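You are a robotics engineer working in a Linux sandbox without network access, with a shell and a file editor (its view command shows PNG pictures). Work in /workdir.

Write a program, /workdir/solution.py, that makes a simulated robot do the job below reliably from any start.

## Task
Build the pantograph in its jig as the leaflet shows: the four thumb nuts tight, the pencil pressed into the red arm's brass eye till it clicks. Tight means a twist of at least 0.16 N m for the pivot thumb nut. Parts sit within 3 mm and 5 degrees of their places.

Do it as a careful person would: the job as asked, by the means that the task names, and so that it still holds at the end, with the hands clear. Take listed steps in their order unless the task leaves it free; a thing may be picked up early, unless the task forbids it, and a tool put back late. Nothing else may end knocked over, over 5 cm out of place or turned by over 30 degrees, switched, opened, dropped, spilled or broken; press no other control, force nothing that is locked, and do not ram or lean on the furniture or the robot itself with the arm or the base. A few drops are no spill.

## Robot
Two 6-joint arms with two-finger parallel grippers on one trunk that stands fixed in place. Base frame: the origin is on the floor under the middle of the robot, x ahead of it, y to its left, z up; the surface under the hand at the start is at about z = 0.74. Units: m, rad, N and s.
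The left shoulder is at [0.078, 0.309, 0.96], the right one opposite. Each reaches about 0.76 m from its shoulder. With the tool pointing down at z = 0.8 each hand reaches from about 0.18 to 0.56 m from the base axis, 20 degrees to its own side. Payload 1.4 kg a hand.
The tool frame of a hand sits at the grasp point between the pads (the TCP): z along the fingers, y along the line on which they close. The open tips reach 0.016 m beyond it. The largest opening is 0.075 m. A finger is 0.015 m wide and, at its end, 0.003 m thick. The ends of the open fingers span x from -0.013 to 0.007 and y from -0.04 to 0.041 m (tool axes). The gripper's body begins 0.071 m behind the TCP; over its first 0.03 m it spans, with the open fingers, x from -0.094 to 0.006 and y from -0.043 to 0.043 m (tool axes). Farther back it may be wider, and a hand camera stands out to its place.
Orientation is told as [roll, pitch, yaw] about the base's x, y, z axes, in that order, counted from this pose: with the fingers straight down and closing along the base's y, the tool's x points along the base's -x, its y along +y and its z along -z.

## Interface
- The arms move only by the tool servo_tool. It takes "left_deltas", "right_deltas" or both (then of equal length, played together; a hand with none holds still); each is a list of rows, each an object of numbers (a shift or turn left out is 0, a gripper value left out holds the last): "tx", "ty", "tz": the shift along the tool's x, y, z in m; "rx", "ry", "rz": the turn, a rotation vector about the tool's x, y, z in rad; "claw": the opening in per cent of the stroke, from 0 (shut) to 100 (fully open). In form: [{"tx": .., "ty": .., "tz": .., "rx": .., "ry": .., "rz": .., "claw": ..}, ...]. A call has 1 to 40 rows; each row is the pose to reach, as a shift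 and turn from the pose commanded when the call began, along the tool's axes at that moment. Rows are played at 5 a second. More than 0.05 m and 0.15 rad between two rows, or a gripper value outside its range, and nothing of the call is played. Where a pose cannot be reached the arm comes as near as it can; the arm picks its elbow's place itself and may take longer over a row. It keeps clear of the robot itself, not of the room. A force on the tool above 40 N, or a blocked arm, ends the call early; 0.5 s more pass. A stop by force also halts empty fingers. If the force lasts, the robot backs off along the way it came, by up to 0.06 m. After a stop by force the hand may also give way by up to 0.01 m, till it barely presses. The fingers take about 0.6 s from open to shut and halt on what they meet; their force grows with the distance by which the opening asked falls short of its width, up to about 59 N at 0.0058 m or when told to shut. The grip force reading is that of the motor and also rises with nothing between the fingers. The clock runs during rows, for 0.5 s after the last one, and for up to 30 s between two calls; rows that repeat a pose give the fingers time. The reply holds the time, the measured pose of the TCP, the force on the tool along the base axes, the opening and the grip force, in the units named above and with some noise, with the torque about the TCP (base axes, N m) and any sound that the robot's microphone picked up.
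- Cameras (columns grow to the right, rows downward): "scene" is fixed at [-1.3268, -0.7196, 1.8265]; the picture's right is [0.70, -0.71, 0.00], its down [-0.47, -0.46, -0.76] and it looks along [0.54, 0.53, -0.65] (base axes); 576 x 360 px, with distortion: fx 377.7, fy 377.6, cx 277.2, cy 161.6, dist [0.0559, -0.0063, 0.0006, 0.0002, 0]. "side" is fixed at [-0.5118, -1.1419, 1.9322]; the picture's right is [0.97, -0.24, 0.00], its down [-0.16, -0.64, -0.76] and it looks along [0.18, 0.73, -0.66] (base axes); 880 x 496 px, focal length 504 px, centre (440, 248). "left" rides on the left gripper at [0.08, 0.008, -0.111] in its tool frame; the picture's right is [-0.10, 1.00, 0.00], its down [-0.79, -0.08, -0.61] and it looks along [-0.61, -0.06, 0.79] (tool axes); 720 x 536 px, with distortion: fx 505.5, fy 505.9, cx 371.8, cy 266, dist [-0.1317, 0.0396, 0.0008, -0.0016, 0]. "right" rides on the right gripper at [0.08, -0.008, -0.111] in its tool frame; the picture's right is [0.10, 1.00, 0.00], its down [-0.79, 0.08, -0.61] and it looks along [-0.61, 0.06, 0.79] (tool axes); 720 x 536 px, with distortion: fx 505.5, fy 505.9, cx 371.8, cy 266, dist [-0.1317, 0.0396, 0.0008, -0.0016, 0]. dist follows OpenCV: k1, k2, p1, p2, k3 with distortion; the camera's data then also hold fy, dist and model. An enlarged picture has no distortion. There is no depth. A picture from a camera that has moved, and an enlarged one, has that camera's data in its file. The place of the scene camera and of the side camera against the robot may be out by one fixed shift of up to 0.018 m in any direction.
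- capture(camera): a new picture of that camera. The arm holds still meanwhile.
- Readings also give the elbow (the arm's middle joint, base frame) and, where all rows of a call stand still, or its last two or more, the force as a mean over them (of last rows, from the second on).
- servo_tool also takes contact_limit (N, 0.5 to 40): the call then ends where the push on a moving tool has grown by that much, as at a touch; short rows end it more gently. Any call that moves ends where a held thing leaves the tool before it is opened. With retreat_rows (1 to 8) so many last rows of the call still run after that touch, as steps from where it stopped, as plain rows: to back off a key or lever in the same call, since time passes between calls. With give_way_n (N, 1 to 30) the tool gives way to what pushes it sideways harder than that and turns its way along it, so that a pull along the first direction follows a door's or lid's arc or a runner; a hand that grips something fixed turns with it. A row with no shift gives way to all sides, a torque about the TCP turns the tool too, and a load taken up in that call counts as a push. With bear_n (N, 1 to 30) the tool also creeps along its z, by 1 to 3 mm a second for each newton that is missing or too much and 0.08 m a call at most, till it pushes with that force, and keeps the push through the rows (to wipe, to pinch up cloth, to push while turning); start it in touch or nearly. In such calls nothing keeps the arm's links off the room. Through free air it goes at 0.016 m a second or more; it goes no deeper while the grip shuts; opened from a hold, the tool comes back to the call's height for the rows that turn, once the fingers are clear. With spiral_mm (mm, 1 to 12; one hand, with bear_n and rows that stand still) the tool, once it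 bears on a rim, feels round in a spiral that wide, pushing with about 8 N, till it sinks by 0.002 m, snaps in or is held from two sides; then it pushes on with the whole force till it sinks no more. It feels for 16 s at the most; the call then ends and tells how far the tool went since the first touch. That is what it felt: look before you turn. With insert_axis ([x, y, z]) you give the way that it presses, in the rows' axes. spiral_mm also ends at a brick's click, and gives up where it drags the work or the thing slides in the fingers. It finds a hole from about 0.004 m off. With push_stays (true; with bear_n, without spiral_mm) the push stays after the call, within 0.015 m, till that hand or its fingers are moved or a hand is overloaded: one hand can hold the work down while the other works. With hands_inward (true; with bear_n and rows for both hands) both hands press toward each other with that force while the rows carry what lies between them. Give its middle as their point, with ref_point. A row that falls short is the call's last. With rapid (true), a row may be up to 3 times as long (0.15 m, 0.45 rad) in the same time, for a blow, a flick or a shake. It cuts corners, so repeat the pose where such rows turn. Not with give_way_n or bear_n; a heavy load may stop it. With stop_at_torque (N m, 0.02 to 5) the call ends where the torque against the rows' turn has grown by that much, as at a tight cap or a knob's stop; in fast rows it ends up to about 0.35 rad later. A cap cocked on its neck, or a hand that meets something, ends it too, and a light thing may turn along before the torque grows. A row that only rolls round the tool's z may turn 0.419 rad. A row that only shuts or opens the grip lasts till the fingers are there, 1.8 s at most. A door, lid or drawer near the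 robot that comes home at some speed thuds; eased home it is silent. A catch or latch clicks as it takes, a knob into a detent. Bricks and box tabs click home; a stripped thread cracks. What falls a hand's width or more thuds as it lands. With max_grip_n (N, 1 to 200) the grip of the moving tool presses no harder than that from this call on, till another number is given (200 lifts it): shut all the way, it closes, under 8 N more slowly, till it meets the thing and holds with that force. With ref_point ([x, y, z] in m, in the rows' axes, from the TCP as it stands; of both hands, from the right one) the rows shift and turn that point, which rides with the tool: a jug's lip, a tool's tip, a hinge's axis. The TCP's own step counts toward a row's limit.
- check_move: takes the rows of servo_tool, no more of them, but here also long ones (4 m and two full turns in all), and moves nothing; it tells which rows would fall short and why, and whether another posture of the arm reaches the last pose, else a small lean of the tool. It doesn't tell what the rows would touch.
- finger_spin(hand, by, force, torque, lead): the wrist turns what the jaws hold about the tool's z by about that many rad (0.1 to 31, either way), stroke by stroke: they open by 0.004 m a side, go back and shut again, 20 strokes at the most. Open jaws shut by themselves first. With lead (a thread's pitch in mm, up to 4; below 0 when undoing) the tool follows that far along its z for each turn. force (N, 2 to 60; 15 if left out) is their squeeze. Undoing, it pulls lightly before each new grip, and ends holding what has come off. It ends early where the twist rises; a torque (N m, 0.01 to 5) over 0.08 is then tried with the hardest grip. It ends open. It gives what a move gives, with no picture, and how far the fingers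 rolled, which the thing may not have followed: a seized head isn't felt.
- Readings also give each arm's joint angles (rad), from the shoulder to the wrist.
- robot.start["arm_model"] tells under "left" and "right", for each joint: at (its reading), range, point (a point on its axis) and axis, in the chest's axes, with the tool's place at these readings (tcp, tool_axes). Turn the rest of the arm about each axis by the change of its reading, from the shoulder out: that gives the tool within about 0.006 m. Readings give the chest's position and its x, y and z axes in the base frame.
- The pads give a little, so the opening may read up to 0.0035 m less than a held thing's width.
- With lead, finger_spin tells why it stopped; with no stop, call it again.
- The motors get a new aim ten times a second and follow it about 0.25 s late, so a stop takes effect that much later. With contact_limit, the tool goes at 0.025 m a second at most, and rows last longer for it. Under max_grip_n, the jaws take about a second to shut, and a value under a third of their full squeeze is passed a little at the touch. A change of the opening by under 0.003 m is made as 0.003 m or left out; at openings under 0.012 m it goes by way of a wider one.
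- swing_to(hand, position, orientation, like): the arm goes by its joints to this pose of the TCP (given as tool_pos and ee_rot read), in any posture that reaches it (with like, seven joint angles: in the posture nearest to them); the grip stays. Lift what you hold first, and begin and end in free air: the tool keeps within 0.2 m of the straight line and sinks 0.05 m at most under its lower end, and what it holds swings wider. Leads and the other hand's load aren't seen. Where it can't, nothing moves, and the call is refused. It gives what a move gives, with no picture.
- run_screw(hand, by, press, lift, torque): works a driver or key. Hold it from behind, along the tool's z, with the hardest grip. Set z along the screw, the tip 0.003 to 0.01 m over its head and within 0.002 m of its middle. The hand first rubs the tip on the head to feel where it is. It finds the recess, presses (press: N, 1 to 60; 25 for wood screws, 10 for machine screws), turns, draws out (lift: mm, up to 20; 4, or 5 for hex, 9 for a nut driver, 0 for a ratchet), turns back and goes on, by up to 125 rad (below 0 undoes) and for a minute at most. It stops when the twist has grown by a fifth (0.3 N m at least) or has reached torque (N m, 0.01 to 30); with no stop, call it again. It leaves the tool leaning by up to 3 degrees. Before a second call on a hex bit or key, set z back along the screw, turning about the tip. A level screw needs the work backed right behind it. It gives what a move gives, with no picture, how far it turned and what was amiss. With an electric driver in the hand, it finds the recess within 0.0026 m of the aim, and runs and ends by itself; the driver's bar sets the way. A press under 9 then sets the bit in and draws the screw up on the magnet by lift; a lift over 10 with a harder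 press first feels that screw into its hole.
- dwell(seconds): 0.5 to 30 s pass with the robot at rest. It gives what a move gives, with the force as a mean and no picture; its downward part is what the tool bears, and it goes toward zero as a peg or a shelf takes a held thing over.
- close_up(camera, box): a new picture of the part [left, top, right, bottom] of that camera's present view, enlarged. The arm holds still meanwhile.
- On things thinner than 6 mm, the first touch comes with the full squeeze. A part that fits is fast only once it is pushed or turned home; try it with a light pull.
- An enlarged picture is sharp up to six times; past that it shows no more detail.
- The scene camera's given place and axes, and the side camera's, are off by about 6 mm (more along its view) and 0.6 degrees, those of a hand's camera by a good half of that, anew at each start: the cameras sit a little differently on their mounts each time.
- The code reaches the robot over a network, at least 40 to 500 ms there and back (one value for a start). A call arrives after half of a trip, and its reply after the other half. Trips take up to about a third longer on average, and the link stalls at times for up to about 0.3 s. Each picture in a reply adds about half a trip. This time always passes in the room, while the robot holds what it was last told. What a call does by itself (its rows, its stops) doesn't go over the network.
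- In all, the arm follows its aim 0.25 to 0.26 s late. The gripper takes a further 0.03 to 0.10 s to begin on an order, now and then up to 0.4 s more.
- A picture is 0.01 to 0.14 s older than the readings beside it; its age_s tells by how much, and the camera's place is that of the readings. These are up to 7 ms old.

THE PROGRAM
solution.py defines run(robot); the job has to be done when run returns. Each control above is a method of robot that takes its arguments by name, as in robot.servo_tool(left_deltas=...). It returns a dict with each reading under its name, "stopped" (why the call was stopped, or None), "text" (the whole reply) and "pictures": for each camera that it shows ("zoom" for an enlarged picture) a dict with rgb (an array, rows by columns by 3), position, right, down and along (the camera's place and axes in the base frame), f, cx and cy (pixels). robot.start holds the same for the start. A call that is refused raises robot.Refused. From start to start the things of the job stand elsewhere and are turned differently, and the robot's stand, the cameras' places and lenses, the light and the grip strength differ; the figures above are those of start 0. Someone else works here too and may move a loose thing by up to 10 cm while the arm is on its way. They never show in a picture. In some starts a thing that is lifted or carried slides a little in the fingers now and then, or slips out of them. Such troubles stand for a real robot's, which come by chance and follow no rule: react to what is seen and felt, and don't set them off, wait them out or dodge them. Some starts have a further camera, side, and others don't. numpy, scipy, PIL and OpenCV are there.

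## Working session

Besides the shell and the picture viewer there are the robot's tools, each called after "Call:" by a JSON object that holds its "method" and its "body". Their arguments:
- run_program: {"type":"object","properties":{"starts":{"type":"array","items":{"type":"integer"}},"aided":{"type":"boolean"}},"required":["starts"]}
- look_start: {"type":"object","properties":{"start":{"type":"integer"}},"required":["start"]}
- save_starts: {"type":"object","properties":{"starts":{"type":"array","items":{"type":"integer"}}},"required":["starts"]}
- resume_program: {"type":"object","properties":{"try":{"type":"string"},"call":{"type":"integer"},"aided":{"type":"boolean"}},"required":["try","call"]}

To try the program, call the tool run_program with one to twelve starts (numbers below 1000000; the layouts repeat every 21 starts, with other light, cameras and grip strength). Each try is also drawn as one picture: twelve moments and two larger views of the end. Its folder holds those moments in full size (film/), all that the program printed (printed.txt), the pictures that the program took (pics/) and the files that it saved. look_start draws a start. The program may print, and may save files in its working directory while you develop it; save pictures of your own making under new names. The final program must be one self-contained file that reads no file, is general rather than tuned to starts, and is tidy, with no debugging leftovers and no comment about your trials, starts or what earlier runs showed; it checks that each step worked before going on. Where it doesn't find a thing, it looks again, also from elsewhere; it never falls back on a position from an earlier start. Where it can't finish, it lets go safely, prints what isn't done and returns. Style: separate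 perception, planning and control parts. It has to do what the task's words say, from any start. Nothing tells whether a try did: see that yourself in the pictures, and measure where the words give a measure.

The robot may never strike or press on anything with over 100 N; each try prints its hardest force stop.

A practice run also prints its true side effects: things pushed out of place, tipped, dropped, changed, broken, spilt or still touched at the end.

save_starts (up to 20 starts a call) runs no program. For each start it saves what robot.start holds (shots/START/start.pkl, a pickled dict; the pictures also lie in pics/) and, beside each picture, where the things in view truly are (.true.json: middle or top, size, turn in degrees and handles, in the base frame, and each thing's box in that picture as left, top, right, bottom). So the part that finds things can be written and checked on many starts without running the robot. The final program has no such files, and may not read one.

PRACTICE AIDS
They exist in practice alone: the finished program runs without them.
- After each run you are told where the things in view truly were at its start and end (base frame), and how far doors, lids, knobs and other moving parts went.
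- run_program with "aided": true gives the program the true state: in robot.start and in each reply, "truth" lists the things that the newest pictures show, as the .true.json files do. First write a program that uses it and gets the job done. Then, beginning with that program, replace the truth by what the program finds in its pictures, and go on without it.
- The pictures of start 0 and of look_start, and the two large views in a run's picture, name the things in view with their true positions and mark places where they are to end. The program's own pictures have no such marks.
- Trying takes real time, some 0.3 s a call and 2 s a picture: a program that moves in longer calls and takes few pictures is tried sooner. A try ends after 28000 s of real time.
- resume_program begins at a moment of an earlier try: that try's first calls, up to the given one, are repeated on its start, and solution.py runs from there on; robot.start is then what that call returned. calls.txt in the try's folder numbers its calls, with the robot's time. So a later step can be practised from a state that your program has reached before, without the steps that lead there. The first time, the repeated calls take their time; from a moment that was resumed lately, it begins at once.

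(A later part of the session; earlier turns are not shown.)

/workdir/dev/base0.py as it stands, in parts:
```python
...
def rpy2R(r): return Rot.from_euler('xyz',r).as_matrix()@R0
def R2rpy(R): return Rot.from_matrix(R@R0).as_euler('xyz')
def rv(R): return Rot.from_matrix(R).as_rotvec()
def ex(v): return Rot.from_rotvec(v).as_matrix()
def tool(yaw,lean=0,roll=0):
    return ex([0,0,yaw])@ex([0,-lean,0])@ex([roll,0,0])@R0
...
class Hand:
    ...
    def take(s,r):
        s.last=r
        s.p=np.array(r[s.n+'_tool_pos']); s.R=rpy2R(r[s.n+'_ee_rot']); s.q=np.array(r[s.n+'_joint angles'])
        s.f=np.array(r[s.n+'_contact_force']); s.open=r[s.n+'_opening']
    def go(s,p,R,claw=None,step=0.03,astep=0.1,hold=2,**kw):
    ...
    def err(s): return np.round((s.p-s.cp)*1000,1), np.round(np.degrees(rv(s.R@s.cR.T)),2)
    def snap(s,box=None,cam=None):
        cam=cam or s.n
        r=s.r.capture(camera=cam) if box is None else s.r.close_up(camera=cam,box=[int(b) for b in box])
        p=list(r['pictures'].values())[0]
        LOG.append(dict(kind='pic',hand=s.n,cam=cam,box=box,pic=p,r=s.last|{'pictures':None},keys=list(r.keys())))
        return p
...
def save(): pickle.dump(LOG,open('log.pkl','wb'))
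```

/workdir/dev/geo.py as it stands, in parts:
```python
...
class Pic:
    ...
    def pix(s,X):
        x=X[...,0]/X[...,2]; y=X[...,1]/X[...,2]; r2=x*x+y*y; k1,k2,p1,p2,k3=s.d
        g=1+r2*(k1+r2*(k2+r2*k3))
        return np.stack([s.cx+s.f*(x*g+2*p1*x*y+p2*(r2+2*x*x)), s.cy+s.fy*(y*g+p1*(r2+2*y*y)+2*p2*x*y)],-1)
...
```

```bash
cd /workdir; cat > dev/kin0.py <<'E'
LIM=np.array([[-2.583,3.019],[-1.535,2.059],[0.035,3.054],[-1.535,1.535],[0.035,3.106],[-2.059,2.059]])
def rx(a): c,s=np.cos(a),np.sin(a); return np.array([[1,0,0],[0,c,-s],[0,s,c]])
def ry(a): c,s=np.cos(a),np.sin(a); return np.array([[c,0,s],[0,1,0],[-s,0,c]])
def rz(a): c,s=np.cos(a),np.sin(a); return np.array([[c,-s,0],[s,c,0],[0,0,1]])
def fk(q,s):
    R=rz(s*q[0]); p=np.array([.06,-.3*s,.96])+R@[.02,0,0]
    R=R@ry(q[1]); p=p+R@[0,0,.264]
    R=R@ry(q[2]); p=p+R@[-.06,0,.245]
    R=R@ry(q[3]); p=p+R@[0,0,.074]
    R=R@rx(s*(q[4]-np.pi/2))@rz(s*q[5]); return p+R@[.044,0,.1663],R
def ik(p,R,s):
    W=p-R@[.044,0,.1663]-[.06,-.3*s,.96]; az=np.arctan2(W[1],W[0]); M=rz(-az)@R
    pitch=np.arctan2(M[0,2],M[2,2])%(2*np.pi); N=ry(-pitch)@M
    a6=np.arctan2(-N[1,2],N[2,2]); a7=np.arctan2(-N[0,1],N[0,0])
    r=np.hypot(W[0],W[1])-.02-.074*np.sin(pitch); z=W[2]-.074*np.cos(pitch)
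    l1,l2=.264,np.hypot(.06,.245); c=(r*r+z*z-l1*l1-l2*l2)/(2*l1*l2)
    if abs(c)>1: return None
    b=np.arccos(c); q2=np.arctan2(r,z)-np.arctan2(l2*np.sin(b),l1+l2*c); q3=b+np.arctan2(.06,.245)
    return np.array([s*az,q2,q3,pitch-q2-q3,s*a6+np.pi/2,s*a7])
def okq(q,m=0.05): return q is not None and (q>LIM[:,0]+m).all() and (q<LIM[:,1]-m).all() and q[2]>0.6
E
cat dev/base0.py dev/kin0.py - > solution.py <<'E'
def run(robot):
    np.set_printoptions(precision=1,suppress=True,linewidth=150)
    rng=np.random.default_rng(1)
    for name,s,home in(('left',-1,[0.3,0.4,0.97]),('right',1,[0.3,-0.4,0.97])):
        H=Hand(robot,name)
        p=np.array(home); R=tool(0)
        r=robot.swing_to(hand=name,position=list(p),orientation=list(R2rpy(R))); H.take(r); H.cp,H.cR=p,R
        H.go(p,R)
        n=0
        while n<22:
            tgt=np.array([0.5,0.12,0.76])+rng.uniform(-1,1,3)*[.09,.13,0]
            az=np.arctan2(tgt[1]+.3*s,tgt[0]-.06)
            R=ex(rng.uniform(0,.5)*np.array([np.sin(az),-np.cos(az),0]))@tool(az+rng.uniform(-1.3,1.3),0,rng.uniform(-.2,.2))
            p=tgt-R@[-.2,0,.98]*rng.uniform(.09,.2)
            if p[2]<.85 or not okq(ik(p,R,s),.15) or not all(okq(ik(H.cp+(p-H.cp)*t,H.cR@ex(rv(H.cR.T@R)*t),s),.08) for t in np.linspace(.1,1,10)): continue
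            n+=1
            H.go(p,R,claw=[100,30,0,60][n%4],astep=.12); q=ik(p,R,s)
            print(name,H.err(),(ik(H.p,H.R,s)-q)*1000,(np.delete(H.q,2)-q)*1000); H.snap()
        R=tool(0.5*s,.3); p=np.array([.5,-.0*s,.88]); H.go(p,R); q0=ik(p,R,s); H.snap()
        for k in range(2):
            r=robot.dwell(seconds=5); H.take(r); print('dwell',(ik(H.p,H.R,s)-q0)*1000)
        for a in [5,10,15,20,25,30,32,34,20,5,-5,-10,-15,-20,-25,-30,-32,-34,0]:
            H.go(*fk(q0+a*1e-3*np.array([1,1,-1,1,1,1]),s),hold=0); print(a,(ik(H.p,H.R,s)-q0)*1000,H.f,H.last['clock'])
            if a in(34,-34,20,-20): H.snap()
        H.go([.36,-.2*s,.97],tool(0)); H.go(home,tool(0))
    save()
E
```

```text
(no output)
```

Call:
{"method": "run_program", "body": {"starts": [2]}}

```text
start 2: the program ran to its end; ended at 245 s after 152 calls; force stops 0; side effects: none; picture: runs/007_start2/film.png
truly, at the start (base frame, m): pivot post middle [0.759, -0.074, 0.767], turned -139.0 degrees; tracer post middle [0.423, -0.196, 0.749], turned 96.0 degrees; pivot post middle [0.65, -0.066, 0.767], turned -115.0 degrees; pivot post middle [0.592, -0.122, 0.767], turned 155.0 degrees; anchor block middle [0.4, -0.285, 0.763], turned -13.0 degrees; anchor arm middle [0.466, 0.417, 0.759], turned 156.0 degrees; link arm middle [0.482, 0.453, 0.759], turned 156.0 degrees; pencil arm middle [0.498, 0.49, 0.759], turned 156.0 degrees; link arm middle [0.514, 0.527, 0.759], turned 156.0 degrees; pivot thumb nut middle [0.335, 0.046, 0.747], turned -175.0 degrees; pivot thumb nut middle [0.676, -0.265, 0.747], turned -5.0 degrees; pivot thumb nut middle [0.351, -0.163, 0.747], turned 162.0 degrees; pivot thumb nut middle [0.341, -0.044, 0.747], turned -148.0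 degrees; pantograph pencil middle [0.494, -0.315, 0.783], turned -65.0 degrees; pencil stand middle [0.494, -0.315, 0.762], turned -65.0 degrees; arm rest middle [0.49, 0.472, 0.748], turned -114.0 degrees
truly, at the end (base frame, m): pivot post middle [0.759, -0.074, 0.767], turned -139.0 degrees; tracer post middle [0.423, -0.196, 0.749], turned 96.0 degrees; pivot post middle [0.65, -0.066, 0.767], turned -115.0 degrees; pivot post middle [0.592, -0.122, 0.767], turned 155.0 degrees; anchor block middle [0.4, -0.285, 0.763], turned -13.0 degrees; anchor arm middle [0.466, 0.417, 0.759], turned 156.0 degrees; link arm middle [0.482, 0.453, 0.759], turned 156.0 degrees; pencil arm middle [0.498, 0.49, 0.759], turned 156.0 degrees; link arm middle [0.514, 0.527, 0.759], turned 156.0 degrees; pivot thumb nut middle [0.335, 0.046, 0.747], turned -175.0 degrees; pivot thumb nut middle [0.676, -0.265, 0.747], turned -5.0 degrees; pivot thumb nut middle [0.351, -0.163, 0.747], turned 162.0 degrees; pivot thumb nut middle [0.341, -0.044, 0.747], turned -148.0 degrees; pantograph pencil middle [0.494, -0.315, 0.783], turned -65.0 degrees; pencil stand middle [0.494, -0.315, 0.762], turned -65.0 degrees; arm rest middle [0.49, 0.472, 0.748], turned -114.0 degrees
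 ,  3.8]), array([-1.1, -0.3,  0.8])) [  4.5 -29.1  29.1   9.6  12.4 -15.3] [  3.8 -28.4  28.3  10.   11.3 -14.9]
right (array([-1.1,  1.3, -5.1]), array([-0.3,  1.6, -0.7])) [ -2.3  26.  -21.1  20.4 -11.7  15.9] [ -1.9  26.5 -20.   20.3 -11.7  14.9]
right (array([-2.6, -0.4,  3.9]), array([ 0.3, -0.8, -0.8])) [  6.5 -21.9  25.  -18.1  12.3  16.8] [  6.4 -20.3  23.2 -17.1  12.8  17.9]
right (array([-0.5, -0.3,  5.9]), array([ 0.8, -0.1,  0.6])) [ -3.2 -17.9   6.2  -0.7 -12.1  -9.9] [ -3.9 -17.3   7.1  -0.6 -13.4 -11.3]
right (array([-2.2,  0.3, -9.5]), array([-0.6,  1.7, -0.6])) [  1.5  27.4 -16.3  20.1  -3.6  15.3] [  2.   27.  -16.3  21.5  -5.6  15. ]
right (array([-1.6,  0.6,  4.9]), array([ 0. , -1.1,  1.1])) [  5.9 -21.5  20.5 -15.4   4.9 -16.5] [  5.6 -22.2  19.5 -15.    6.3 -16.7]
right (array([ 1.3, -2.4,  7.3]), array([ 0.3, -0.9, -1.2])) [ -2.5 -26.7  20.8  -9.8  12.2  15.5] [ -2.3 -26.   18.7  -7.6  11.3  14. ]
right (array([ 1.1, -0.9, 16.4]), array([-0.2, -1.3,  0.6])) [  1.3 -21.6 -22.6  28.7   9.4 -14.3] [  1.7 -23.3 -18.5  25.6   9.  -14.8]
right (array([-0.4, -2.4, -5. ]), array([ 0.3,  0.8, -0.8])) [-6.8  3.3 10.2 -5.2 -9.8 12. ] [ -7.4   2.5  10.1  -5.3 -10.   13.3]
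dwell [  4.9 -19.   -2.9 -17.1   2.3 -10.7]
dwell [  4.2 -20.6   3.5 -19.8   3.6  -9.4]
5 [  5.7 -27.3  18.5 -28.    3.8  -6.1] [-0.4 -0.2  0.3] 217.7
10 [  8.5 -14.9  -6.6 -11.3   3.9   1.4] [-0.4  0.6  0.4] 218.9
15 [  9.6 -13.2  -9.6  -8.9   4.2   2.4] [ 0.1 -1.   0.4] 219.8
20 [ 15.3  -3.2 -20.7   4.8   9.8   8.2] [-1.9 -1.6  1.1] 220.9
25 [ 17.    1.7 -38.3  11.6  10.3  10.6] [-1.2 -1.3  0.3] 222.6
30 [ 22.5   9.2 -45.8  24.   13.7  16.2] [-1.4 -1.7  0.4] 223.6
32 [ 25.7  -0.4 -30.8  17.2  18.8  19.3] [-1.  -1.5  0.2] 224.6
34 [ 26.1   6.2 -44.1  24.1  20.   19.7] [-0.9 -0.2  1.4] 225.6
20 [ 23.    0.5 -25.6  16.2  19.7  20.7] [-2.  -0.7  0.3] 227.5
5 [ 13.4   1.3 -16.   16.5  16.2  20.5] [-1.8 -1.8  0.2] 229.0
-5 [ 1.8 -8.9 17.2 -0.2  9.7 11.6] [-2.6 -1.6 -0.3] 230.0
-10 [-2.2 -8.9 16.8 -0.7  2.5  1. ] [-3.9 -2.  -0.3] 231.1
-15 [ -7.5 -13.3  25.8  -7.7  -3.5  -3.2] [-2.3 -0.6 -0.8] 232.4
-20 [-11.7 -21.2  42.2 -16.4  -4.7  -7.2] [-1.5 -0.9 -0.4] 233.5
-25 [-18.1 -15.   35.1  -9.2 -13.5 -11.3] [-2.4 -1.2 -1.7] 234.9
-30 [-20.9 -28.1  55.2 -23.5 -16.8 -14.2] [-0.8 -0.3  0.8] 235.9
-32 [-21.9 -25.8  50.  -21.8 -19.  -15.1] [-0.8 -0.1 -0.4] 237.0
-34 [-25.1 -10.7  19.6  -6.6 -19.9 -18.2] [ 0.   0.4 -0.1] 238.1
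0 [ -9.   -2.   -3.8   5.6 -13.9 -12.5] [-3.2 -2.2 -0.9] 239.5
```

```bash
cd /workdir; cat runs/007*/printed.txt | sed 's/array//g'
```

```text
left (([0.1, 3. , 2.4]), ([0.3, 0.5, 1. ])) [ -5.6   4.3 -17.   21.9   8.5   9.3] [ -5.5   4.4 -16.1  21.5   9.6  10.3]
left (([1.4, 7.9, 1.1]), ([ 0.7, -0.8, -0.1])) [-16.  -13.4  12.5  -7.9   7.9 -21.5] [-15.  -13.2  12.1  -6.2   8.3 -21.5]
left (([-2.6,  2. ,  2. ]), ([-1.1, -0.1,  0.9])) [ -9.1 -22.   24.1 -11.9 -14.9   8.9] [ -9.7 -23.1  24.3 -13.4 -13.4   9.6]
left (([-0.5,  2.1, -6. ]), ([ 0.3,  1.4, -0.7])) [ -8.9  24.3 -11.   10.5 -13.  -16.4] [ -8.7  25.4 -11.    9.9 -14.7 -15.2]
left (([-2.9, -4.4,  0.6]), ([-0.9, -0.8,  0.5])) [  6.6 -23.9  30.1 -22.  -12.1  15.7] [  6.3 -25.5  32.7 -24.  -12.2  14.4]
left (([1.9, 5.8, 8.9]), ([-0.4, -1.1,  1.5])) [ -9.  -30.8  26.2 -15.4   8.8  15. ] [ -8.3 -30.9  27.4 -16.8   8.4  14.2]
left (([ -2.7,  -1.8, -14. ]), ([ 0.8,  2.1, -1.3])) [  3.8  46.1 -27.3  17.6 -11.7 -16.6] [  3.7  46.1 -26.1  16.3 -11.9 -15.5]
left (([1.5, 1.4, 7.2]), ([ 0.9, -1.1, -0.9])) [  2.9 -15.3  -3.9   4.2  15.7 -15.4] [  2.6 -15.9  -2.3   3.3  16.1 -15.4]
left (([-1.5, -0.8, -3.1]), ([0.7, 0. , 0.4])) [  5.9 -10.5  31.5 -21.6  13.6  12. ] [  5.9  -9.5  31.3 -20.1  14.3  12.3]
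left (([-0.7,  2.8, -1.1]), ([ 0.9,  0.6, -0.2])) [-1.6  8.5 -8.9 16.3 10.4 -7.1] [-1.5  7.6 -9.  16.3 10.2 -8.3]
left (([-6.4, -1.6,  2.1]), ([-0.8,  0.6,  0.2])) [  1.7 -18.5  16.4  10.5 -12.7  11.7] [  2.5 -18.7  19.2   9.3 -11.7  12.2]
left (([ -0. ,   9.2, -14.4]), ([ 1.4,  1.1, -0.1])) [-14.2  22.9  23.8 -17.1  14.2 -16.7] [-15.2  24.   21.  -14.8  14.7 -17.4]
left (([-1. , -5.5, -7.3]), ([-0.3,  1.4, -1.6])) [  9.   31.4 -14.6   5.7 -14.8 -16.2] [  9.8  32.  -15.8   5.3 -15.  -17.4]
left (([-1.1, -0.7,  2.7]), ([ 0.2, -0.6,  0.4])) [  4.5 -14.3  10.1  -5.7   7.1  11.5] [  4.9 -15.7  10.9  -6.    6.   12.2]
left (([-0.7,  1.3, -7. ]), ([0.5, 1.8, 0.9])) [ -3.5  32.1 -21.5  21.5   1.2  12.9] [ -3.8  30.3 -21.7  21.    1.2  12.9]
left (([-2.5,  2.5,  1.9]), ([-0.9, -0.2,  0.9])) [ -6.7 -25.5  27.8 -14.6  -9.3  11.4] [ -6.  -25.2  28.3 -15.2 -10.1  11.4]
left (([-7.2, -1.4,  6. ]), ([-0.1,  0.2, -1.2])) [  4.4 -25.2  16.   12.5  -6.8 -15.6] [  3.5 -23.1  13.6  14.4  -7.9 -15.9]
left (([ 2.4, -0.4, -6.9]), ([-0.5,  0.6,  1.1])) [ -8.9  21.   -5.5 -10.2 -11.9  10.3] [ -8.8  22.   -8.7  -8.6 -12.5   9.9]
left (([ 0.2, -0.5, -6.5]), ([0.8, 1.2, 0.8])) [  5.9  26.7 -15.5  11.6  15.6  14.3] [  5.6  27.8 -15.8  12.3  15.9  14.4]
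left (([ 4.2, -2.7, -5.3]), ([-0.8,  0.5,  1. ])) [ -5.5  29.3 -17.2  -8.1 -12.1  15.7] [ -5.2  29.5 -18.4  -6.9 -10.9  16.4]
left (([-0.5, -2.3,  4.7]), ([ 0.5, -1.1, -1. ])) [  9.6 -22.   20.8 -15.7  10.3 -10.8] [  9.1 -23.2  22.9 -17.3  10.3  -9.9]
left (([-0.8,  0.3, -4.7]), ([ 0.9,  1.4, -1.1])) [  6.4  26.9 -17.7  17.6  10.8 -15.4] [  6.3  27.1 -17.8  17.4   9.5 -15.5]
dwell [ -1.1  -5.8 -44.1   8.5 -10.2  12.8]
dwell [ -0.3   1.3 -55.5  16.1  -7.9  14.6]
5 [  0.8   2.4 -38.3  17.9  -7.4  14.5] [-4.9  1.8 -0.2] 93.4
10 [  1.1  -3.7 -25.7  15.   -2.7  14.9] [ 0.7 -0.2  0.4] 94.5
15 [  5.2  -4.4 -12.7  13.4   2.9  14.4] [-2.8  2.  -0.1] 95.5
20 [  9.9  -2.3 -16.   15.1   7.1  15.1] [-3.   2.1  0.1] 96.6
25 [ 14.8  -1.7 -16.9  15.6  10.1  15. ] [-3.6  2.1 -0.8] 98.1
30 [17.2 -7.3 -5.9 10.3 10.2 15.4] [0.2 0.5 1.2] 99.2
32 [ 23.   18.  -43.4  37.   21.3  21.4] [-4.8  2.6 -0.4] 100.2
34 [ 24.7  20.9 -50.5  42.4  23.7  23.2] [-4.3  4.3 -1.2] 101.2
20 [ 22.   20.3 -50.9  42.1  21.6  22.4] [-4.   2.8 -0.5] 102.7
5 [ 17.2   7.9 -17.6  21.   19.7  15.9] [ 1.5 -2.6  1.7] 104.1
-5 [ 4.2 -0.   2.6  3.6 12.   5.2] [ 2.9 -3.1  1.7] 105.1
-10 [-1.6  3.6 -4.8  6.3  1.3 -0.4] [-0.2 -1.4 -0.2] 106.1
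-15 [-5.4  4.1 -5.7  6.4 -2.3 -6. ] [ 1.2 -2.3  0.3] 107.1
-20 [-12.9  -0.1   1.7  -1.3  -7.1  -6.6] [ 3.9 -2.7  1. ] 108.1
-25 [-17.7  -9.2  47.3 -29.2 -13.8 -12.8] [ 5.3 -2.8 -0.2] 109.5
-30 [-21.1  -7.2  50.5 -32.8 -18.2 -17.1] [ 2.4 -1.6 -0.3] 110.5
-32 [-22.2  -5.8  47.4 -31.1 -18.5 -18.1] [ 0.6 -0.3 -0.8] 111.4
-34 [-24.6  -2.9  40.2 -26.8 -19.9 -19.4] [-0.8 -1.6 -0.8] 112.4
0 [-14.2  -1.2  26.9 -23.9 -14.3 -16.4] [-2.8  1.5 -1.5] 113.9
right (([-8.8, -3.9,  0. ]), ([-0.5,  0.9,  0.7])) [  0.2 -19.3  21.4  17.4  -6.8  -9.9] [ -0.3 -19.9  22.   16.8  -7.   -9.3]
right (([-0.9, -1.7,  4.7]), ([ 1.3, -0.1, -0.9])) [ -5.7 -25.1  26.1 -18.1 -10.2  15.2] [ -4.9 -23.4  25.6 -17.8  -8.   15.4]
right (([ 0.1,  1. , 11.2]), ([-0.1, -1.4,  0.8])) [  5.6 -21.   -3.7   7.3  13.6 -13. ] [  5.6 -21.7  -3.9   5.9  13.  -13.2]
right (([-11.5,  -7.4, -18.9]), ([-2.4,  2.8, -0. ])) [ 3.4 17.1 31.9 14.3  9.5  0.2] [ 4.2 16.5 33.2 13.6  9.9  1.6]
right (([-0.1, -0.9,  6.6]), ([ 1.3, -0.2, -0.8])) [ -6.9 -25.2  20.8 -10.  -14.2  12.6] [ -8.  -27.2  21.4 -11.3 -15.8  12.5]
right (([ -8.2,  -8.7, -15.9]), ([-2.4,  1.9,  0.8])) [  1.4  14.   34.8   2.5  -0.1 -13.3] [  2.8  15.2  34.7   3.    0.7 -12.1]
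right (([-6. , -4.3,  2.8]), ([-1.4,  0.2,  0.4])) [  4.6 -19.6  14.4  21.6  16.2 -10.9] [  4.4 -21.8  17.4  20.   15.6 -12. ]
right (([-0.5,  2.3,  7.2]), ([ 1.8, -0. , -0.5])) [ -2.7 -24.3  16.2 -15.1 -16.9  10.1] [ -2.6 -25.1  19.1 -18.3 -16.2   9.6]
right (([ -1.7,   0.5, -14.2]), ([-1.8,  0.9,  0.8])) [  6.   36.2 -17.1  13.5   8.6 -14.4] [  6.2  36.5 -17.1  14.    8.  -14. ]
right (([-0.3, -1.1,  1.6]), ([ 0.7,  0.7, -0.8])) [ -5.5  -1.5  -6.8   8.2 -13.5  13.9] [ -4.9   1.6 -12.5  11.8 -13.5  13.4]
right (([-2.9,  0.1, -6.8]), ([-1. ,  0.3,  0.9])) [  6.3   4.6  16.7  -5.6   3.6 -12. ] [  5.1   5.6  15.6  -4.9   3.7 -12.2]
right (([ -2.8,  -1.6, -13. ]), ([-1.7,  1. ,  0.7])) [  4.2  29.6 -12.9  15.8  10.5 -15.3] [  4.8  30.5 -12.8  16.7  11.7 -14.1]
right (([ -6.7,  -2.6, -19.5]), ([-0.9,  2. , -0.3])) [  1.3  27.5  29.  -20.6 -15.1  11. ] [  0.6  27.6  30.2 -22.  -14.    9.2]
right (([-6. , -6. ,  3.8]), ([-1.1, -0.3,  0.8])) [  4.5 -29.1  29.1   9.6  12.4 -15.3] [  3.8 -28.4  28.3  10.   11.3 -14.9]
right (([-1.1,  1.3, -5.1]), ([-0.3,  1.6, -0.7])) [ -2.3  26.  -21.1  20.4 -11.7  15.9] [ -1.9  26.5 -20.   20.3 -11.7  14.9]
right (([-2.6, -0.4,  3.9]), ([ 0.3, -0.8, -0.8])) [  6.5 -21.9  25.  -18.1  12.3  16.8] [  6.4 -20.3  23.2 -17.1  12.8  17.9]
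right (([-0.5, -0.3,  5.9]), ([ 0.8, -0.1,  0.6])) [ -3.2 -17.9   6.2  -0.7 -12.1  -9.9] [ -3.9 -17.3   7.1  -0.6 -13.4 -11.3]
right (([-2.2,  0.3, -9.5]), ([-0.6,  1.7, -0.6])) [  1.5  27.4 -16.3  20.1  -3.6  15.3] [  2.   27.  -16.3  21.5  -5.6  15. ]
right (([-1.6,  0.6,  4.9]), ([ 0. , -1.1,  1.1])) [  5.9 -21.5  20.5 -15.4   4.9 -16.5] [  5.6 -22.2  19.5 -15.    6.3 -16.7]
right (([ 1.3, -2.4,  7.3]), ([ 0.3, -0.9, -1.2])) [ -2.5 -26.7  20.8  -9.8  12.2  15.5] [ -2.3 -26.   18.7  -7.6  11.3  14. ]
right (([ 1.1, -0.9, 16.4]), ([-0.2, -1.3,  0.6])) [  1.3 -21.6 -22.6  28.7   9.4 -14.3] [  1.7 -23.3 -18.5  25.6   9.  -14.8]
right (([-0.4, -2.4, -5. ]), ([ 0.3,  0.8, -0.8])) [-6.8  3.3 10.2 -5.2 -9.8 12. ] [ -7.4   2.5  10.1  -5.3 -10.   13.3]
dwell [  4.9 -19.   -2.9 -17.1   2.3 -10.7]
dwell [  4.2 -20.6   3.5 -19.8   3.6  -9.4]
5 [  5.7 -27.3  18.5 -28.    3.8  -6.1] [-0.4 -0.2  0.3] 217.7
10 [  8.5 -14.9  -6.6 -11.3   3.9   1.4] [-0.4  0.6  0.4] 218.9
15 [  9.6 -13.2  -9.6  -8.9   4.2   2.4] [ 0.1 -1.   0.4] 219.8
20 [ 15.3  -3.2 -20.7   4.8   9.8   8.2] [-1.9 -1.6  1.1] 220.9
25 [ 17.    1.7 -38.3  11.6  10.3  10.6] [-1.2 -1.3  0.3] 222.6
30 [ 22.5   9.2 -45.8  24.   13.7  16.2] [-1.4 -1.7  0.4] 223.6
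32 [ 25.7  -0.4 -30.8  17.2  18.8  19.3] [-1.  -1.5  0.2] 224.6
34 [ 26.1   6.2 -44.1  24.1  20.   19.7] [-0.9 -0.2  1.4] 225.6
20 [ 23.    0.5 -25.6  16.2  19.7  20.7] [-2.  -0.7  0.3] 227.5
5 [ 13.4   1.3 -16.   16.5  16.2  20.5] [-1.8 -1.8  0.2] 229.0
-5 [ 1.8 -8.9 17.2 -0.2  9.7 11.6] [-2.6 -1.6 -0.3] 230.0
-10 [-2.2 -8.9 16.8 -0.7  2.5  1. ] [-3.9 -2.  -0.3] 231.1
-15 [ -7.5 -13.3  25.8  -7.7  -3.5  -3.2] [-2.3 -0.6 -0.8] 232.4
-20 [-11.7 -21.2  42.2 -16.4  -4.7  -7.2] [-1.5 -0.9 -0.4] 233.5
-25 [-18.1 -15.   35.1  -9.2 -13.5 -11.3] [-2.4 -1.2 -1.7] 234.9
-30 [-20.9 -28.1  55.2 -23.5 -16.8 -14.2] [-0.8 -0.3  0.8] 235.9
-32 [-21.9 -25.8  50.  -21.8 -19.  -15.1] [-0.8 -0.1 -0.4] 237.0
-34 [-25.1 -10.7  19.6  -6.6 -19.9 -18.2] [ 0.   0.4 -0.1] 238.1
0 [ -9.   -2.   -3.8   5.6 -13.9 -12.5] [-3.2 -2.2 -0.9] 239.5
```

```bash
cd /workdir; cat dev/base0.py dev/kin0.py > dev/k0.py; cat > dev/an1.py <<'E'
import sys; sys.path.insert(0,'dev')
from k0 import *
np.set_printoptions(precision=1,suppress=True,linewidth=170)
L=pickle.load(open('runs/007_start2/log.pkl','rb'))
for name,s in(('left',-1),('right',1)):
    G=[e for e in L if e['kind']=='go' and e['hand']==name]
    q0=ik(G[23]['cp'],G[23]['cR'],s); print(np.round(q0,2).tolist())
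    for e in G[23:-2]:
        r=e['r']; qc=ik(e['cp'],e['cR'],s); q=np.delete(r[name+'_joint angles'],2)
        print(round((qc-q0)[0]*1000), (q-qc)*1000, (np.array(r[name+'_tool_pos'])-e['cp'])*1000, (np.array(r[name+'_tool_pos'])-fk(q,s)[0])*1000)
print(L[-1]['r']['text'])
E
python3 dev/an1.py; tail -5 runs/007*/calls.txt
```

```text
[0.6, 1.1, 0.54, 1.2, 1.6, 0.1]
0 [ -0.7  -5.  -47.1   9.1 -10.2  14.7] [ 5.5 -5.8 16.1] [ 0.6 -0.1  0.5]
5 [ -4.7  -7.  -26.1   9.1 -12.2   9.7] [ 2.8 -2.2 10.2] [-0.1 -0.3 -0.4]
10 [ -9.7 -17.  -10.1   2.1 -13.2   4.7] [ 3.8  0.3 11.2] [-0.1 -0.4 -0.2]
15 [-10.7 -17.   -0.1  -0.9 -11.2  -0.3] [3.1 1.8 9.3] [-0.4 -0.4  0.6]
20 [-10.7 -22.    4.9  -4.9 -14.2  -5.3] [ 3.7  1.5 10.4] [ 0.1 -0.3  0.4]
25 [-10.7 -25.    5.9  -9.9 -14.2  -8.3] [ 4.2  1.1 11.6] [-0.5 -0.   0.2]
30 [-11.7 -35.   21.9 -17.9 -19.2 -13.3] [ 4.8  1.6 12.9] [0.4 0.3 0.6]
32 [ -8.7 -15.  -11.1   4.1 -11.2 -10.3] [ 3.8  1.5 10.1] [-0.   0.3 -0.4]
34 [ -8.7 -15.  -13.1   6.1 -11.2 -10.3] [ 3.9  1.7 10.9] [ 0.2  0.4 -0.1]
20 [  1.3  -3.  -25.1  18.1   0.8   1.7] [ 0.  -1.2  7.7] [-0.3 -0.2 -0.2]
5 [11.3 -0.  -7.1 12.1 14.8 11.7] [-3.9 -2.8  1.6] [-0.4 -0.4 -0.1]
-5 [ 9.3  7.  -6.1 12.1 15.8 10.7] [-3.  -1.  -2.1] [0.4 0.1 0.1]
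-10 [  9.3  15.  -16.1  17.1  11.8   8.7] [-3.4 -1.3 -3.3] [0.2 0.3 0.4]
-15 [ 10.3  18.  -20.1  20.1  13.8   8.7] [-4.  -1.4 -4.7] [-0.2  0.3 -0.4]
-20 [  6.3  20.  -18.1  18.1  11.8  11.7] [-3.2 -0.5 -5.7] [-0.3 -0.2  0.1]
-25 [ 8.3 18.  16.9 -0.9 12.8 13.7] [ -5.4   0.4 -14.2] [ 0.1  0.3 -0.3]
-30 [ 8.3 25.  17.9 -1.9 12.8 13.7] [ -6.3   0.1 -17.4] [-0.4 -0.3  0.4]
-32 [10.3 28.  11.9  2.1 12.8 13.7] [ -6.5  -0.1 -17.8] [-0.1  0.4 -0. ]
-34 [10.3 30.   9.9  4.1 14.8 13.7] [ -6.4   0.2 -18. ] [0.1 0.3 0.4]
0 [-14.7   2.   22.9 -20.9 -13.2 -15.3] [ 3.6  4.7 -6.2] [-0.1 -0.4  0.6]
[0.6, 1.1, 0.54, 1.2, 1.6, 0.1]
0 [  6.3 -21.   -3.1 -18.9   3.8 -11.3] [ 4.1  5.4 12.1] [-0.1 -0.2 -0.3]
5 [  1.3 -33.   24.9 -32.9  -1.2 -13.3] [ 4.6  3.3 11.1] [0.3 0.  0. ]
10 [ -0.7 -21.   -5.1 -16.9  -6.2  -7.3] [ 5.3  3.5 12.5] [ 0.  -0.6 -0.3]
15 [ -5.7 -24.   -2.1 -19.9  -9.2 -12.3] [ 6.6  2.6 13.7] [-0.4  0.2  0.2]
20 [ -5.7 -20.   -6.1 -12.9 -11.2 -12.3] [ 5.3  2.2 12.5] [-0.4  0.2  0.2]
25 [ -8.7 -29.   -4.1 -19.9 -14.2 -14.3] [ 7.6  2.5 16. ] [-0.4  0.3 -0.6]
30 [ -6.7 -23.  -11.1  -8.9 -16.2 -13.3] [ 6.1  2.1 15.1] [ 0.3 -0.3  0.1]
32 [ -6.7 -32.    2.9 -16.9 -14.2 -12.3] [ 5.8  2.1 16.6] [-0.1 -0.1  0.6]
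34 [ -6.7 -27.  -11.1  -9.9 -14.2 -14.3] [ 6.7  1.8 17.2] [ 0.3 -0.6  0.1]
20 [  3.3 -24.    2.9  -7.9  -0.2  -0.3] [ 1.9  3.5 11.6] [ 0.3  0.1 -0.1]
5 [  8.3  -2.  -14.1  12.1  10.8  14.7] [-2.1  2.5  4.6] [-0.3 -0.2  0. ]
-5 [ 7.3 -2.   9.9  5.1 13.8 15.7] [-3.7 -0.2 -1.5] [ 0.  -0.4  0.3]
-10 [ 9.3 -1.   9.9  8.1 11.8 10.7] [-4.5  0.  -2.7] [ 0.6 -0.6 -0.3]
-15 [ 7.3  4.   5.9 10.1 11.8 12.7] [-4.8 -0.1 -4.1] [-0.2  0.1 -0.1]
-20 [ 8.3 -1.  21.9  4.1 14.8 13.7] [-5.7 -0.9 -5.7] [ 0.1 -0.   0. ]
-25 [ 8.3  9.  11.9 14.1 12.8 15.7] [-6.8 -1.6 -8.4] [ 0.2 -0.6 -0.1]
-30 [ 8.3  2.  25.9  5.1 12.8 14.7] [-7.5 -0.9 -8.3] [-0.4  0.2  0.2]
-32 [10.3  4.  20.9  7.1 12.8 15.7] [-7.6 -0.2 -8.6] [-0.2 -0.2 -0.4]
-34 [ 8.3 18.  -6.1 22.1 14.8 15.7] [-6.3 -0.4 -8.9] [-0.3  0.4 -0.6]
0 [ -7.7  -5.    3.9   2.1 -15.2 -13.3] [ 1.3 -2.8  1.9] [ 0.9 -0.5  0.5]
clock: 245.2
left_tool_pos: [0.2969, 0.3981, 0.9671]
left_ee_rot: [0.002, 0.012, 0.009]
left_contact_force: [0.0, -0.2, 0.1]
left_mean force: [0.68, -0.02, 0.03]
left_ft_torque: [0.01, 0.05, -0.01]
left_opening: 0.0
left_finger_force: 40.9
left_joint angles: [-0.333, 0.108, 0.0, 1.765, 1.281, 1.576, -0.326]
left_elbow: [0.1061, 0.3161, 1.222]
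right_tool_pos: [0.3001, -0.4028, 0.9703]
right_ee_rot: [-0.009, 0.012, -0.011]
right_contact_force: [2.8, -0.8, 0.6]
right_mean force: [2.6, -0.6, 1.04]
right_ft_torque: [0.03, 0.04, -0.03]
right_opening: 0.0
right_finger_force: 41.1
right_joint angles: [-0.34, 0.122, 0.0, 1.737, 1.292, 1.583, -0.33]
right_elbow: [0.109, -0.318, 1.2221]
right joints allow a turn about the tool's z of: [2.618, -1.745]
chest position: [-0.0001, 0.0002, 0.9601]
chest axes: [[1.0, 0.0, 0.0], [0.0, 1.0, 0.0], [0.0, 0.0, 1.0]]
148 238.1 s servo_tool
149 238.4 s capture
150 239.5 s servo_tool
151 242.5 s servo_tool
152 245.2 s servo_tool
```

```bash
cd /workdir; cat > dev/f1.py <<'E'
import sys; sys.path.insert(0,'dev')
from geo import *
L=pickle.load(open('runs/007_start2/log.pkl','rb'))
E=[e for e in L if e['kind']=='pic']
ims=[]
for hand,o in (('left',.075),('left',.0225),('left',0.0),('right',.045)):
    S=[e['pic']['rgb'] for e in E if e['hand']==hand and abs(e['r'][hand+'_opening']-o)<.003][:6]
    print([e['r'][hand+'_opening'] for e in E if e['hand']==hand and abs(e['r'][hand+'_opening']-o)<.003][:6])
    m=np.mean(S,0); m=(255*(m/255)**.6).astype(np.uint8)[150:,:,::-1].copy()
    for x in range(0,720,50): cv2.putText(m,str(x),(x,10),0,.35,(255,0,255)); cv2.line(m,(x,0),(x,385),(255,0,255)) if x%100==0 else 0
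    for y in range(200,536,50): cv2.putText(m,str(y),(0,y-150),0,.35,(255,0,255)); cv2.line(m,(0,y-150),(719,y-150),(255,0,255)) if y%100==0 else 0
    ims.append(m)
cv2.imwrite('m1.png',np.vstack([np.hstack(ims[:2]),np.hstack(ims[2:])]))
E
python3 dev/f1.py
```

```text
[0.0747, 0.0747, 0.0747, 0.075, 0.0747]
[0.022, 0.0225, 0.0225, 0.0227, 0.023, 0.023]
[0.0, 0.0, 0.0, 0.0, 0.0, 0.0]
[0.0455, 0.0447, 0.0447, 0.0447, 0.0452]
```

View /workdir/m1.png

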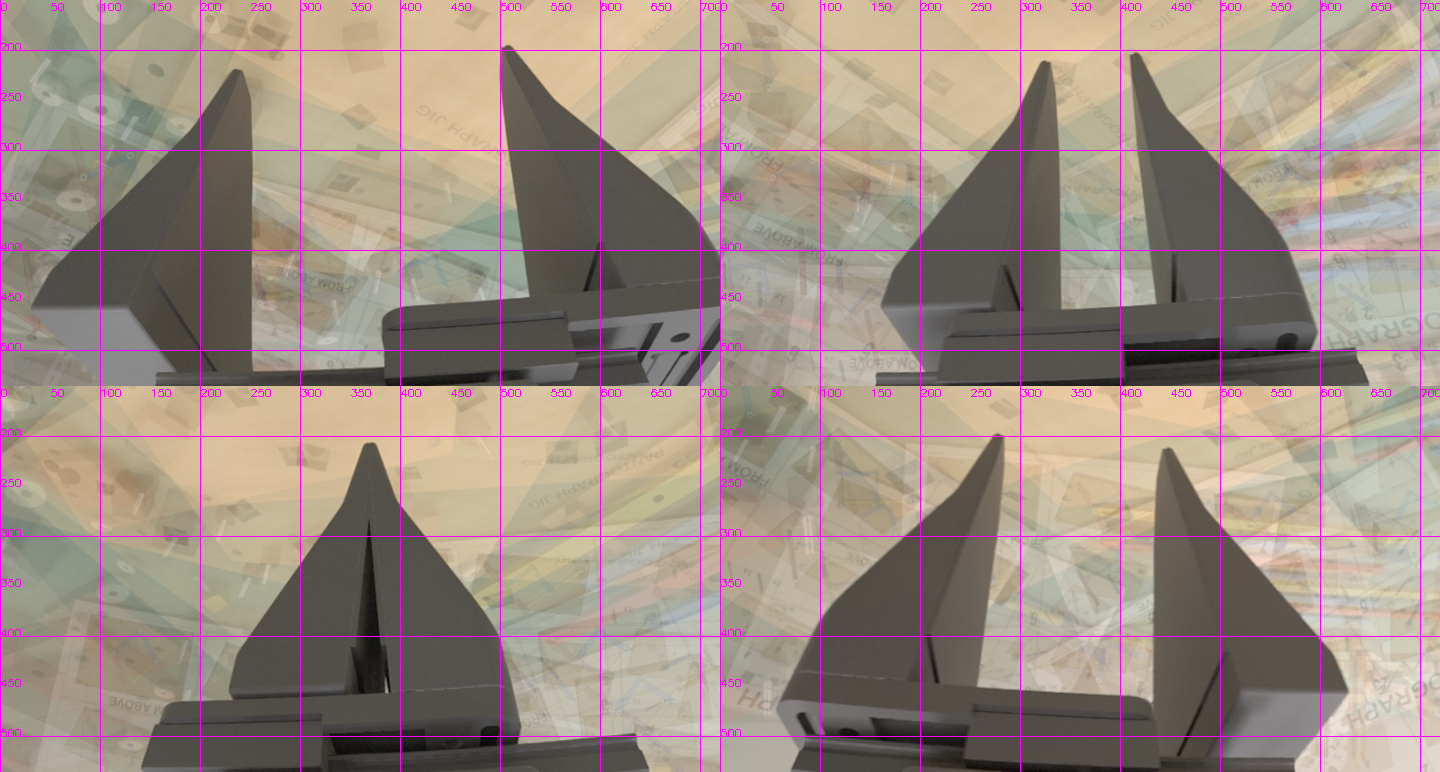

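```bash
cd /workdir; cat > dev/f2.py <<'E'
import sys; sys.path.insert(0,'dev')
from geo import *
from k0 import rpy2R
np.set_printoptions(precision=1,suppress=True,linewidth=170)
L=pickle.load(open('runs/007_start2/log.pkl','rb'))
e=[e for e in L if e['kind']=='pic'][0]; p=Pic(e['pic']); Rt=rpy2R(e['r']['left_ee_rot']); Rm=Rt.T@p.R; tm=Rt.T@(p.t-e['r']['left_tool_pos']); print(tm*1000)
def tri(s,obs):
    f=lambda X: np.concatenate([p.pix((X+[0,s*o/2,0]-tm)@Rm)-u for o,u in obs])
    r=least_squares(f,[0,0,0.]); return r.x*1000,r.fun
a,b,c=.0747,.0227,0
for n,s,o in [('tip',-1,[(a,(233,221)),(b,(321,213)),(c,(365,208))]),('far',-1,[(a,(251,250)),(b,(335,238))]),('knee',-1,[(a,(190,281)),(b,(292,272)),(c,(344,267))]),
 ('knee2',-1,[(a,(50,421)),(b,(176,415)),(c,(238,415))]),('base',-1,[(a,(31,457)),(b,(162,456)),(c,(229,456))]),('basein',-1,[(a,(128,457)),(b,(271,454))]),('slot',-1,[(a,(150,424)),(b,(284,416))]),
 ('tip',1,[(a,(512,197)),(b,(420,204))]),('knee',1,[(a,(553,248)),(b,(448,260)),(c,(396,264))]),('knee2',1,[(a,(690,363)),(b,(555,383)),(c,(493,393))]),('slot',1,[(a,(599,393)),(b,(454,404))]),('rail',1,[(a,(383,463)),(b,(228,470)),(c,(162,470))]),('rail2',1,[(b,(584,443)),(c,(510,450))])]:
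    print(n,s,*tri(s,o))
E
python3 dev/f2.py
```

```text
[  80.7    8.  -110.7]
tip -1 [ 8.3 -1.1  9. ] [-0.7 -0.4  2.  -0.6 -1.3  0.9]
far -1 [-4.6  0.2 13.6] [-0.2 -2.5  0.2  2.4]
knee -1 [  9.1  -5.8 -17.9] [-0.9 -0.9  2.5 -0.2 -1.6  1. ]
knee2 -1 [  8.6 -23.  -57.2] [-0.4 -0.7  1.1  1.5 -0.7 -0.8]
base -1 [  7.9 -23.3 -64.9] [-0.7  1.2  2.1  0.3 -1.4 -1.4]
basein -1 [  6.5  -4.9 -64.1] [ 0.   0.5 -0.  -0.4]
slot -1 [  5.4  -4.  -56. ] [-0.  -1.4  0.1  1.3]
tip 1 [ 6.5  3.2 11.9] [-0.  -0.1  0.   0.1]
knee 1 [  7.4   7.2 -15.4] [ 1.   2.4 -2.6 -1.1  1.7 -1.3]
knee2 1 [  6.   22.9 -52.8] [ 0.8  6.5 -0.5 -0.7 -0.2 -5.6]
slot 1 [  6.2   4.1 -56. ] [-0.1 -0.5  0.   0.5]
rail 1 [  6.9 -34.7 -67. ] [ 0.3 -0.2 -1.1 -0.6  0.8  0.8]
rail2 1 [ 11.7  22.2 -69.1] [ 0.   0.3 -0.  -0.3]
```

```bash
cd /workdir; cat dev/k0.py - > solution.py <<'E'
def run(robot):
    np.set_printoptions(precision=1,suppress=True,linewidth=150)
    t0=time.time()
    H={n:Hand(robot,n) for n in('left','right')}
    def swing(n,p,R):
        h=H[n]; r=robot.swing_to(hand=n,position=list(p),orientation=list(R2rpy(R))); h.take(r); h.cp,h.cR=np.array(p,float),R
    L,Rr=H['left'],H['right']
    swing('left',[.3,.42,1.0],tool(0)); swing('right',[.3,-.42,1.0],tool(0))
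    for h,s,views in((L,-1,[([.33,.42,1.02],0.25,.0,100),([.36,.2,1.02],-.2,.1,100),([.36,.16,.98],-.5,0,0),([.45,.2,1.0],0,.35,0),([.3,.42,1.0],0,0,100)]),
                     (Rr,1,[([.33,-.36,1.02],0,.0,100),([.46,-.3,1.05],0,.45,0),([.36,-.14,1.0],.5,0,0),([.33,-.12,1.02],0.1,.05,100),([.46,-.1,1.02],0.3,.45,100),([.3,-.42,1.0],0,0,100)])):
        for p,yaw,lean,claw in views:
            R=tool(yaw,lean)
            assert okq(ik(np.array(p),R,s),.02),(p,yaw,lean)
            h.go(p,R,claw=claw,step=.045,astep=.14,hold=1); h.snap()
        h.snap([220,170,540,410]) 
    print(t0,time.time())
    save()
E
python3 - <<'E'
import sys; sys.path.insert(0,'/workdir/dev')
from k0 import *
for s,views in((-1,[([.33,.42,1.02],0.25,.0,100),([.36,.2,1.02],-.2,.1,100),([.36,.16,.98],-.5,0,0),([.45,.2,1.0],0,.35,0),([.3,.42,1.0],0,0,100)]),
                     (1,[([.33,-.36,1.02],0,.0,100),([.46,-.3,1.05],0,.45,0),([.36,-.14,1.0],.5,0,0),([.33,-.12,1.02],0.1,.05,100),([.46,-.1,1.02],0.3,.45,100),([.3,-.42,1.0],0,0,100)])):
    for p,yaw,lean,claw in views: print(np.round(ik(np.array(p),tool(yaw,lean),s),2))
E
```

```text
[-0.4   0.27  1.36  1.51  1.57 -0.15]
[0.31 0.26 1.36 1.42 1.58 0.11]
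[ 0.44  0.4   1.34  1.4   1.57 -0.06]
[0.26 0.36 1.32 1.13 1.66 0.25]
[-0.4   0.14  1.6   1.41  1.57 -0.4 ]
[-0.19  0.19  1.45  1.49  1.57 -0.19]
[ 0.    0.28  1.24  1.17  1.57 -0.  ]
[ 0.49  0.45  1.19  1.5   1.57 -0.01]
[0.54 0.33 1.27 1.5  1.59 0.44]
[0.48 0.46 1.11 1.13 1.65 0.16]
[-0.4   0.14  1.6   1.41  1.57 -0.4 ]
```

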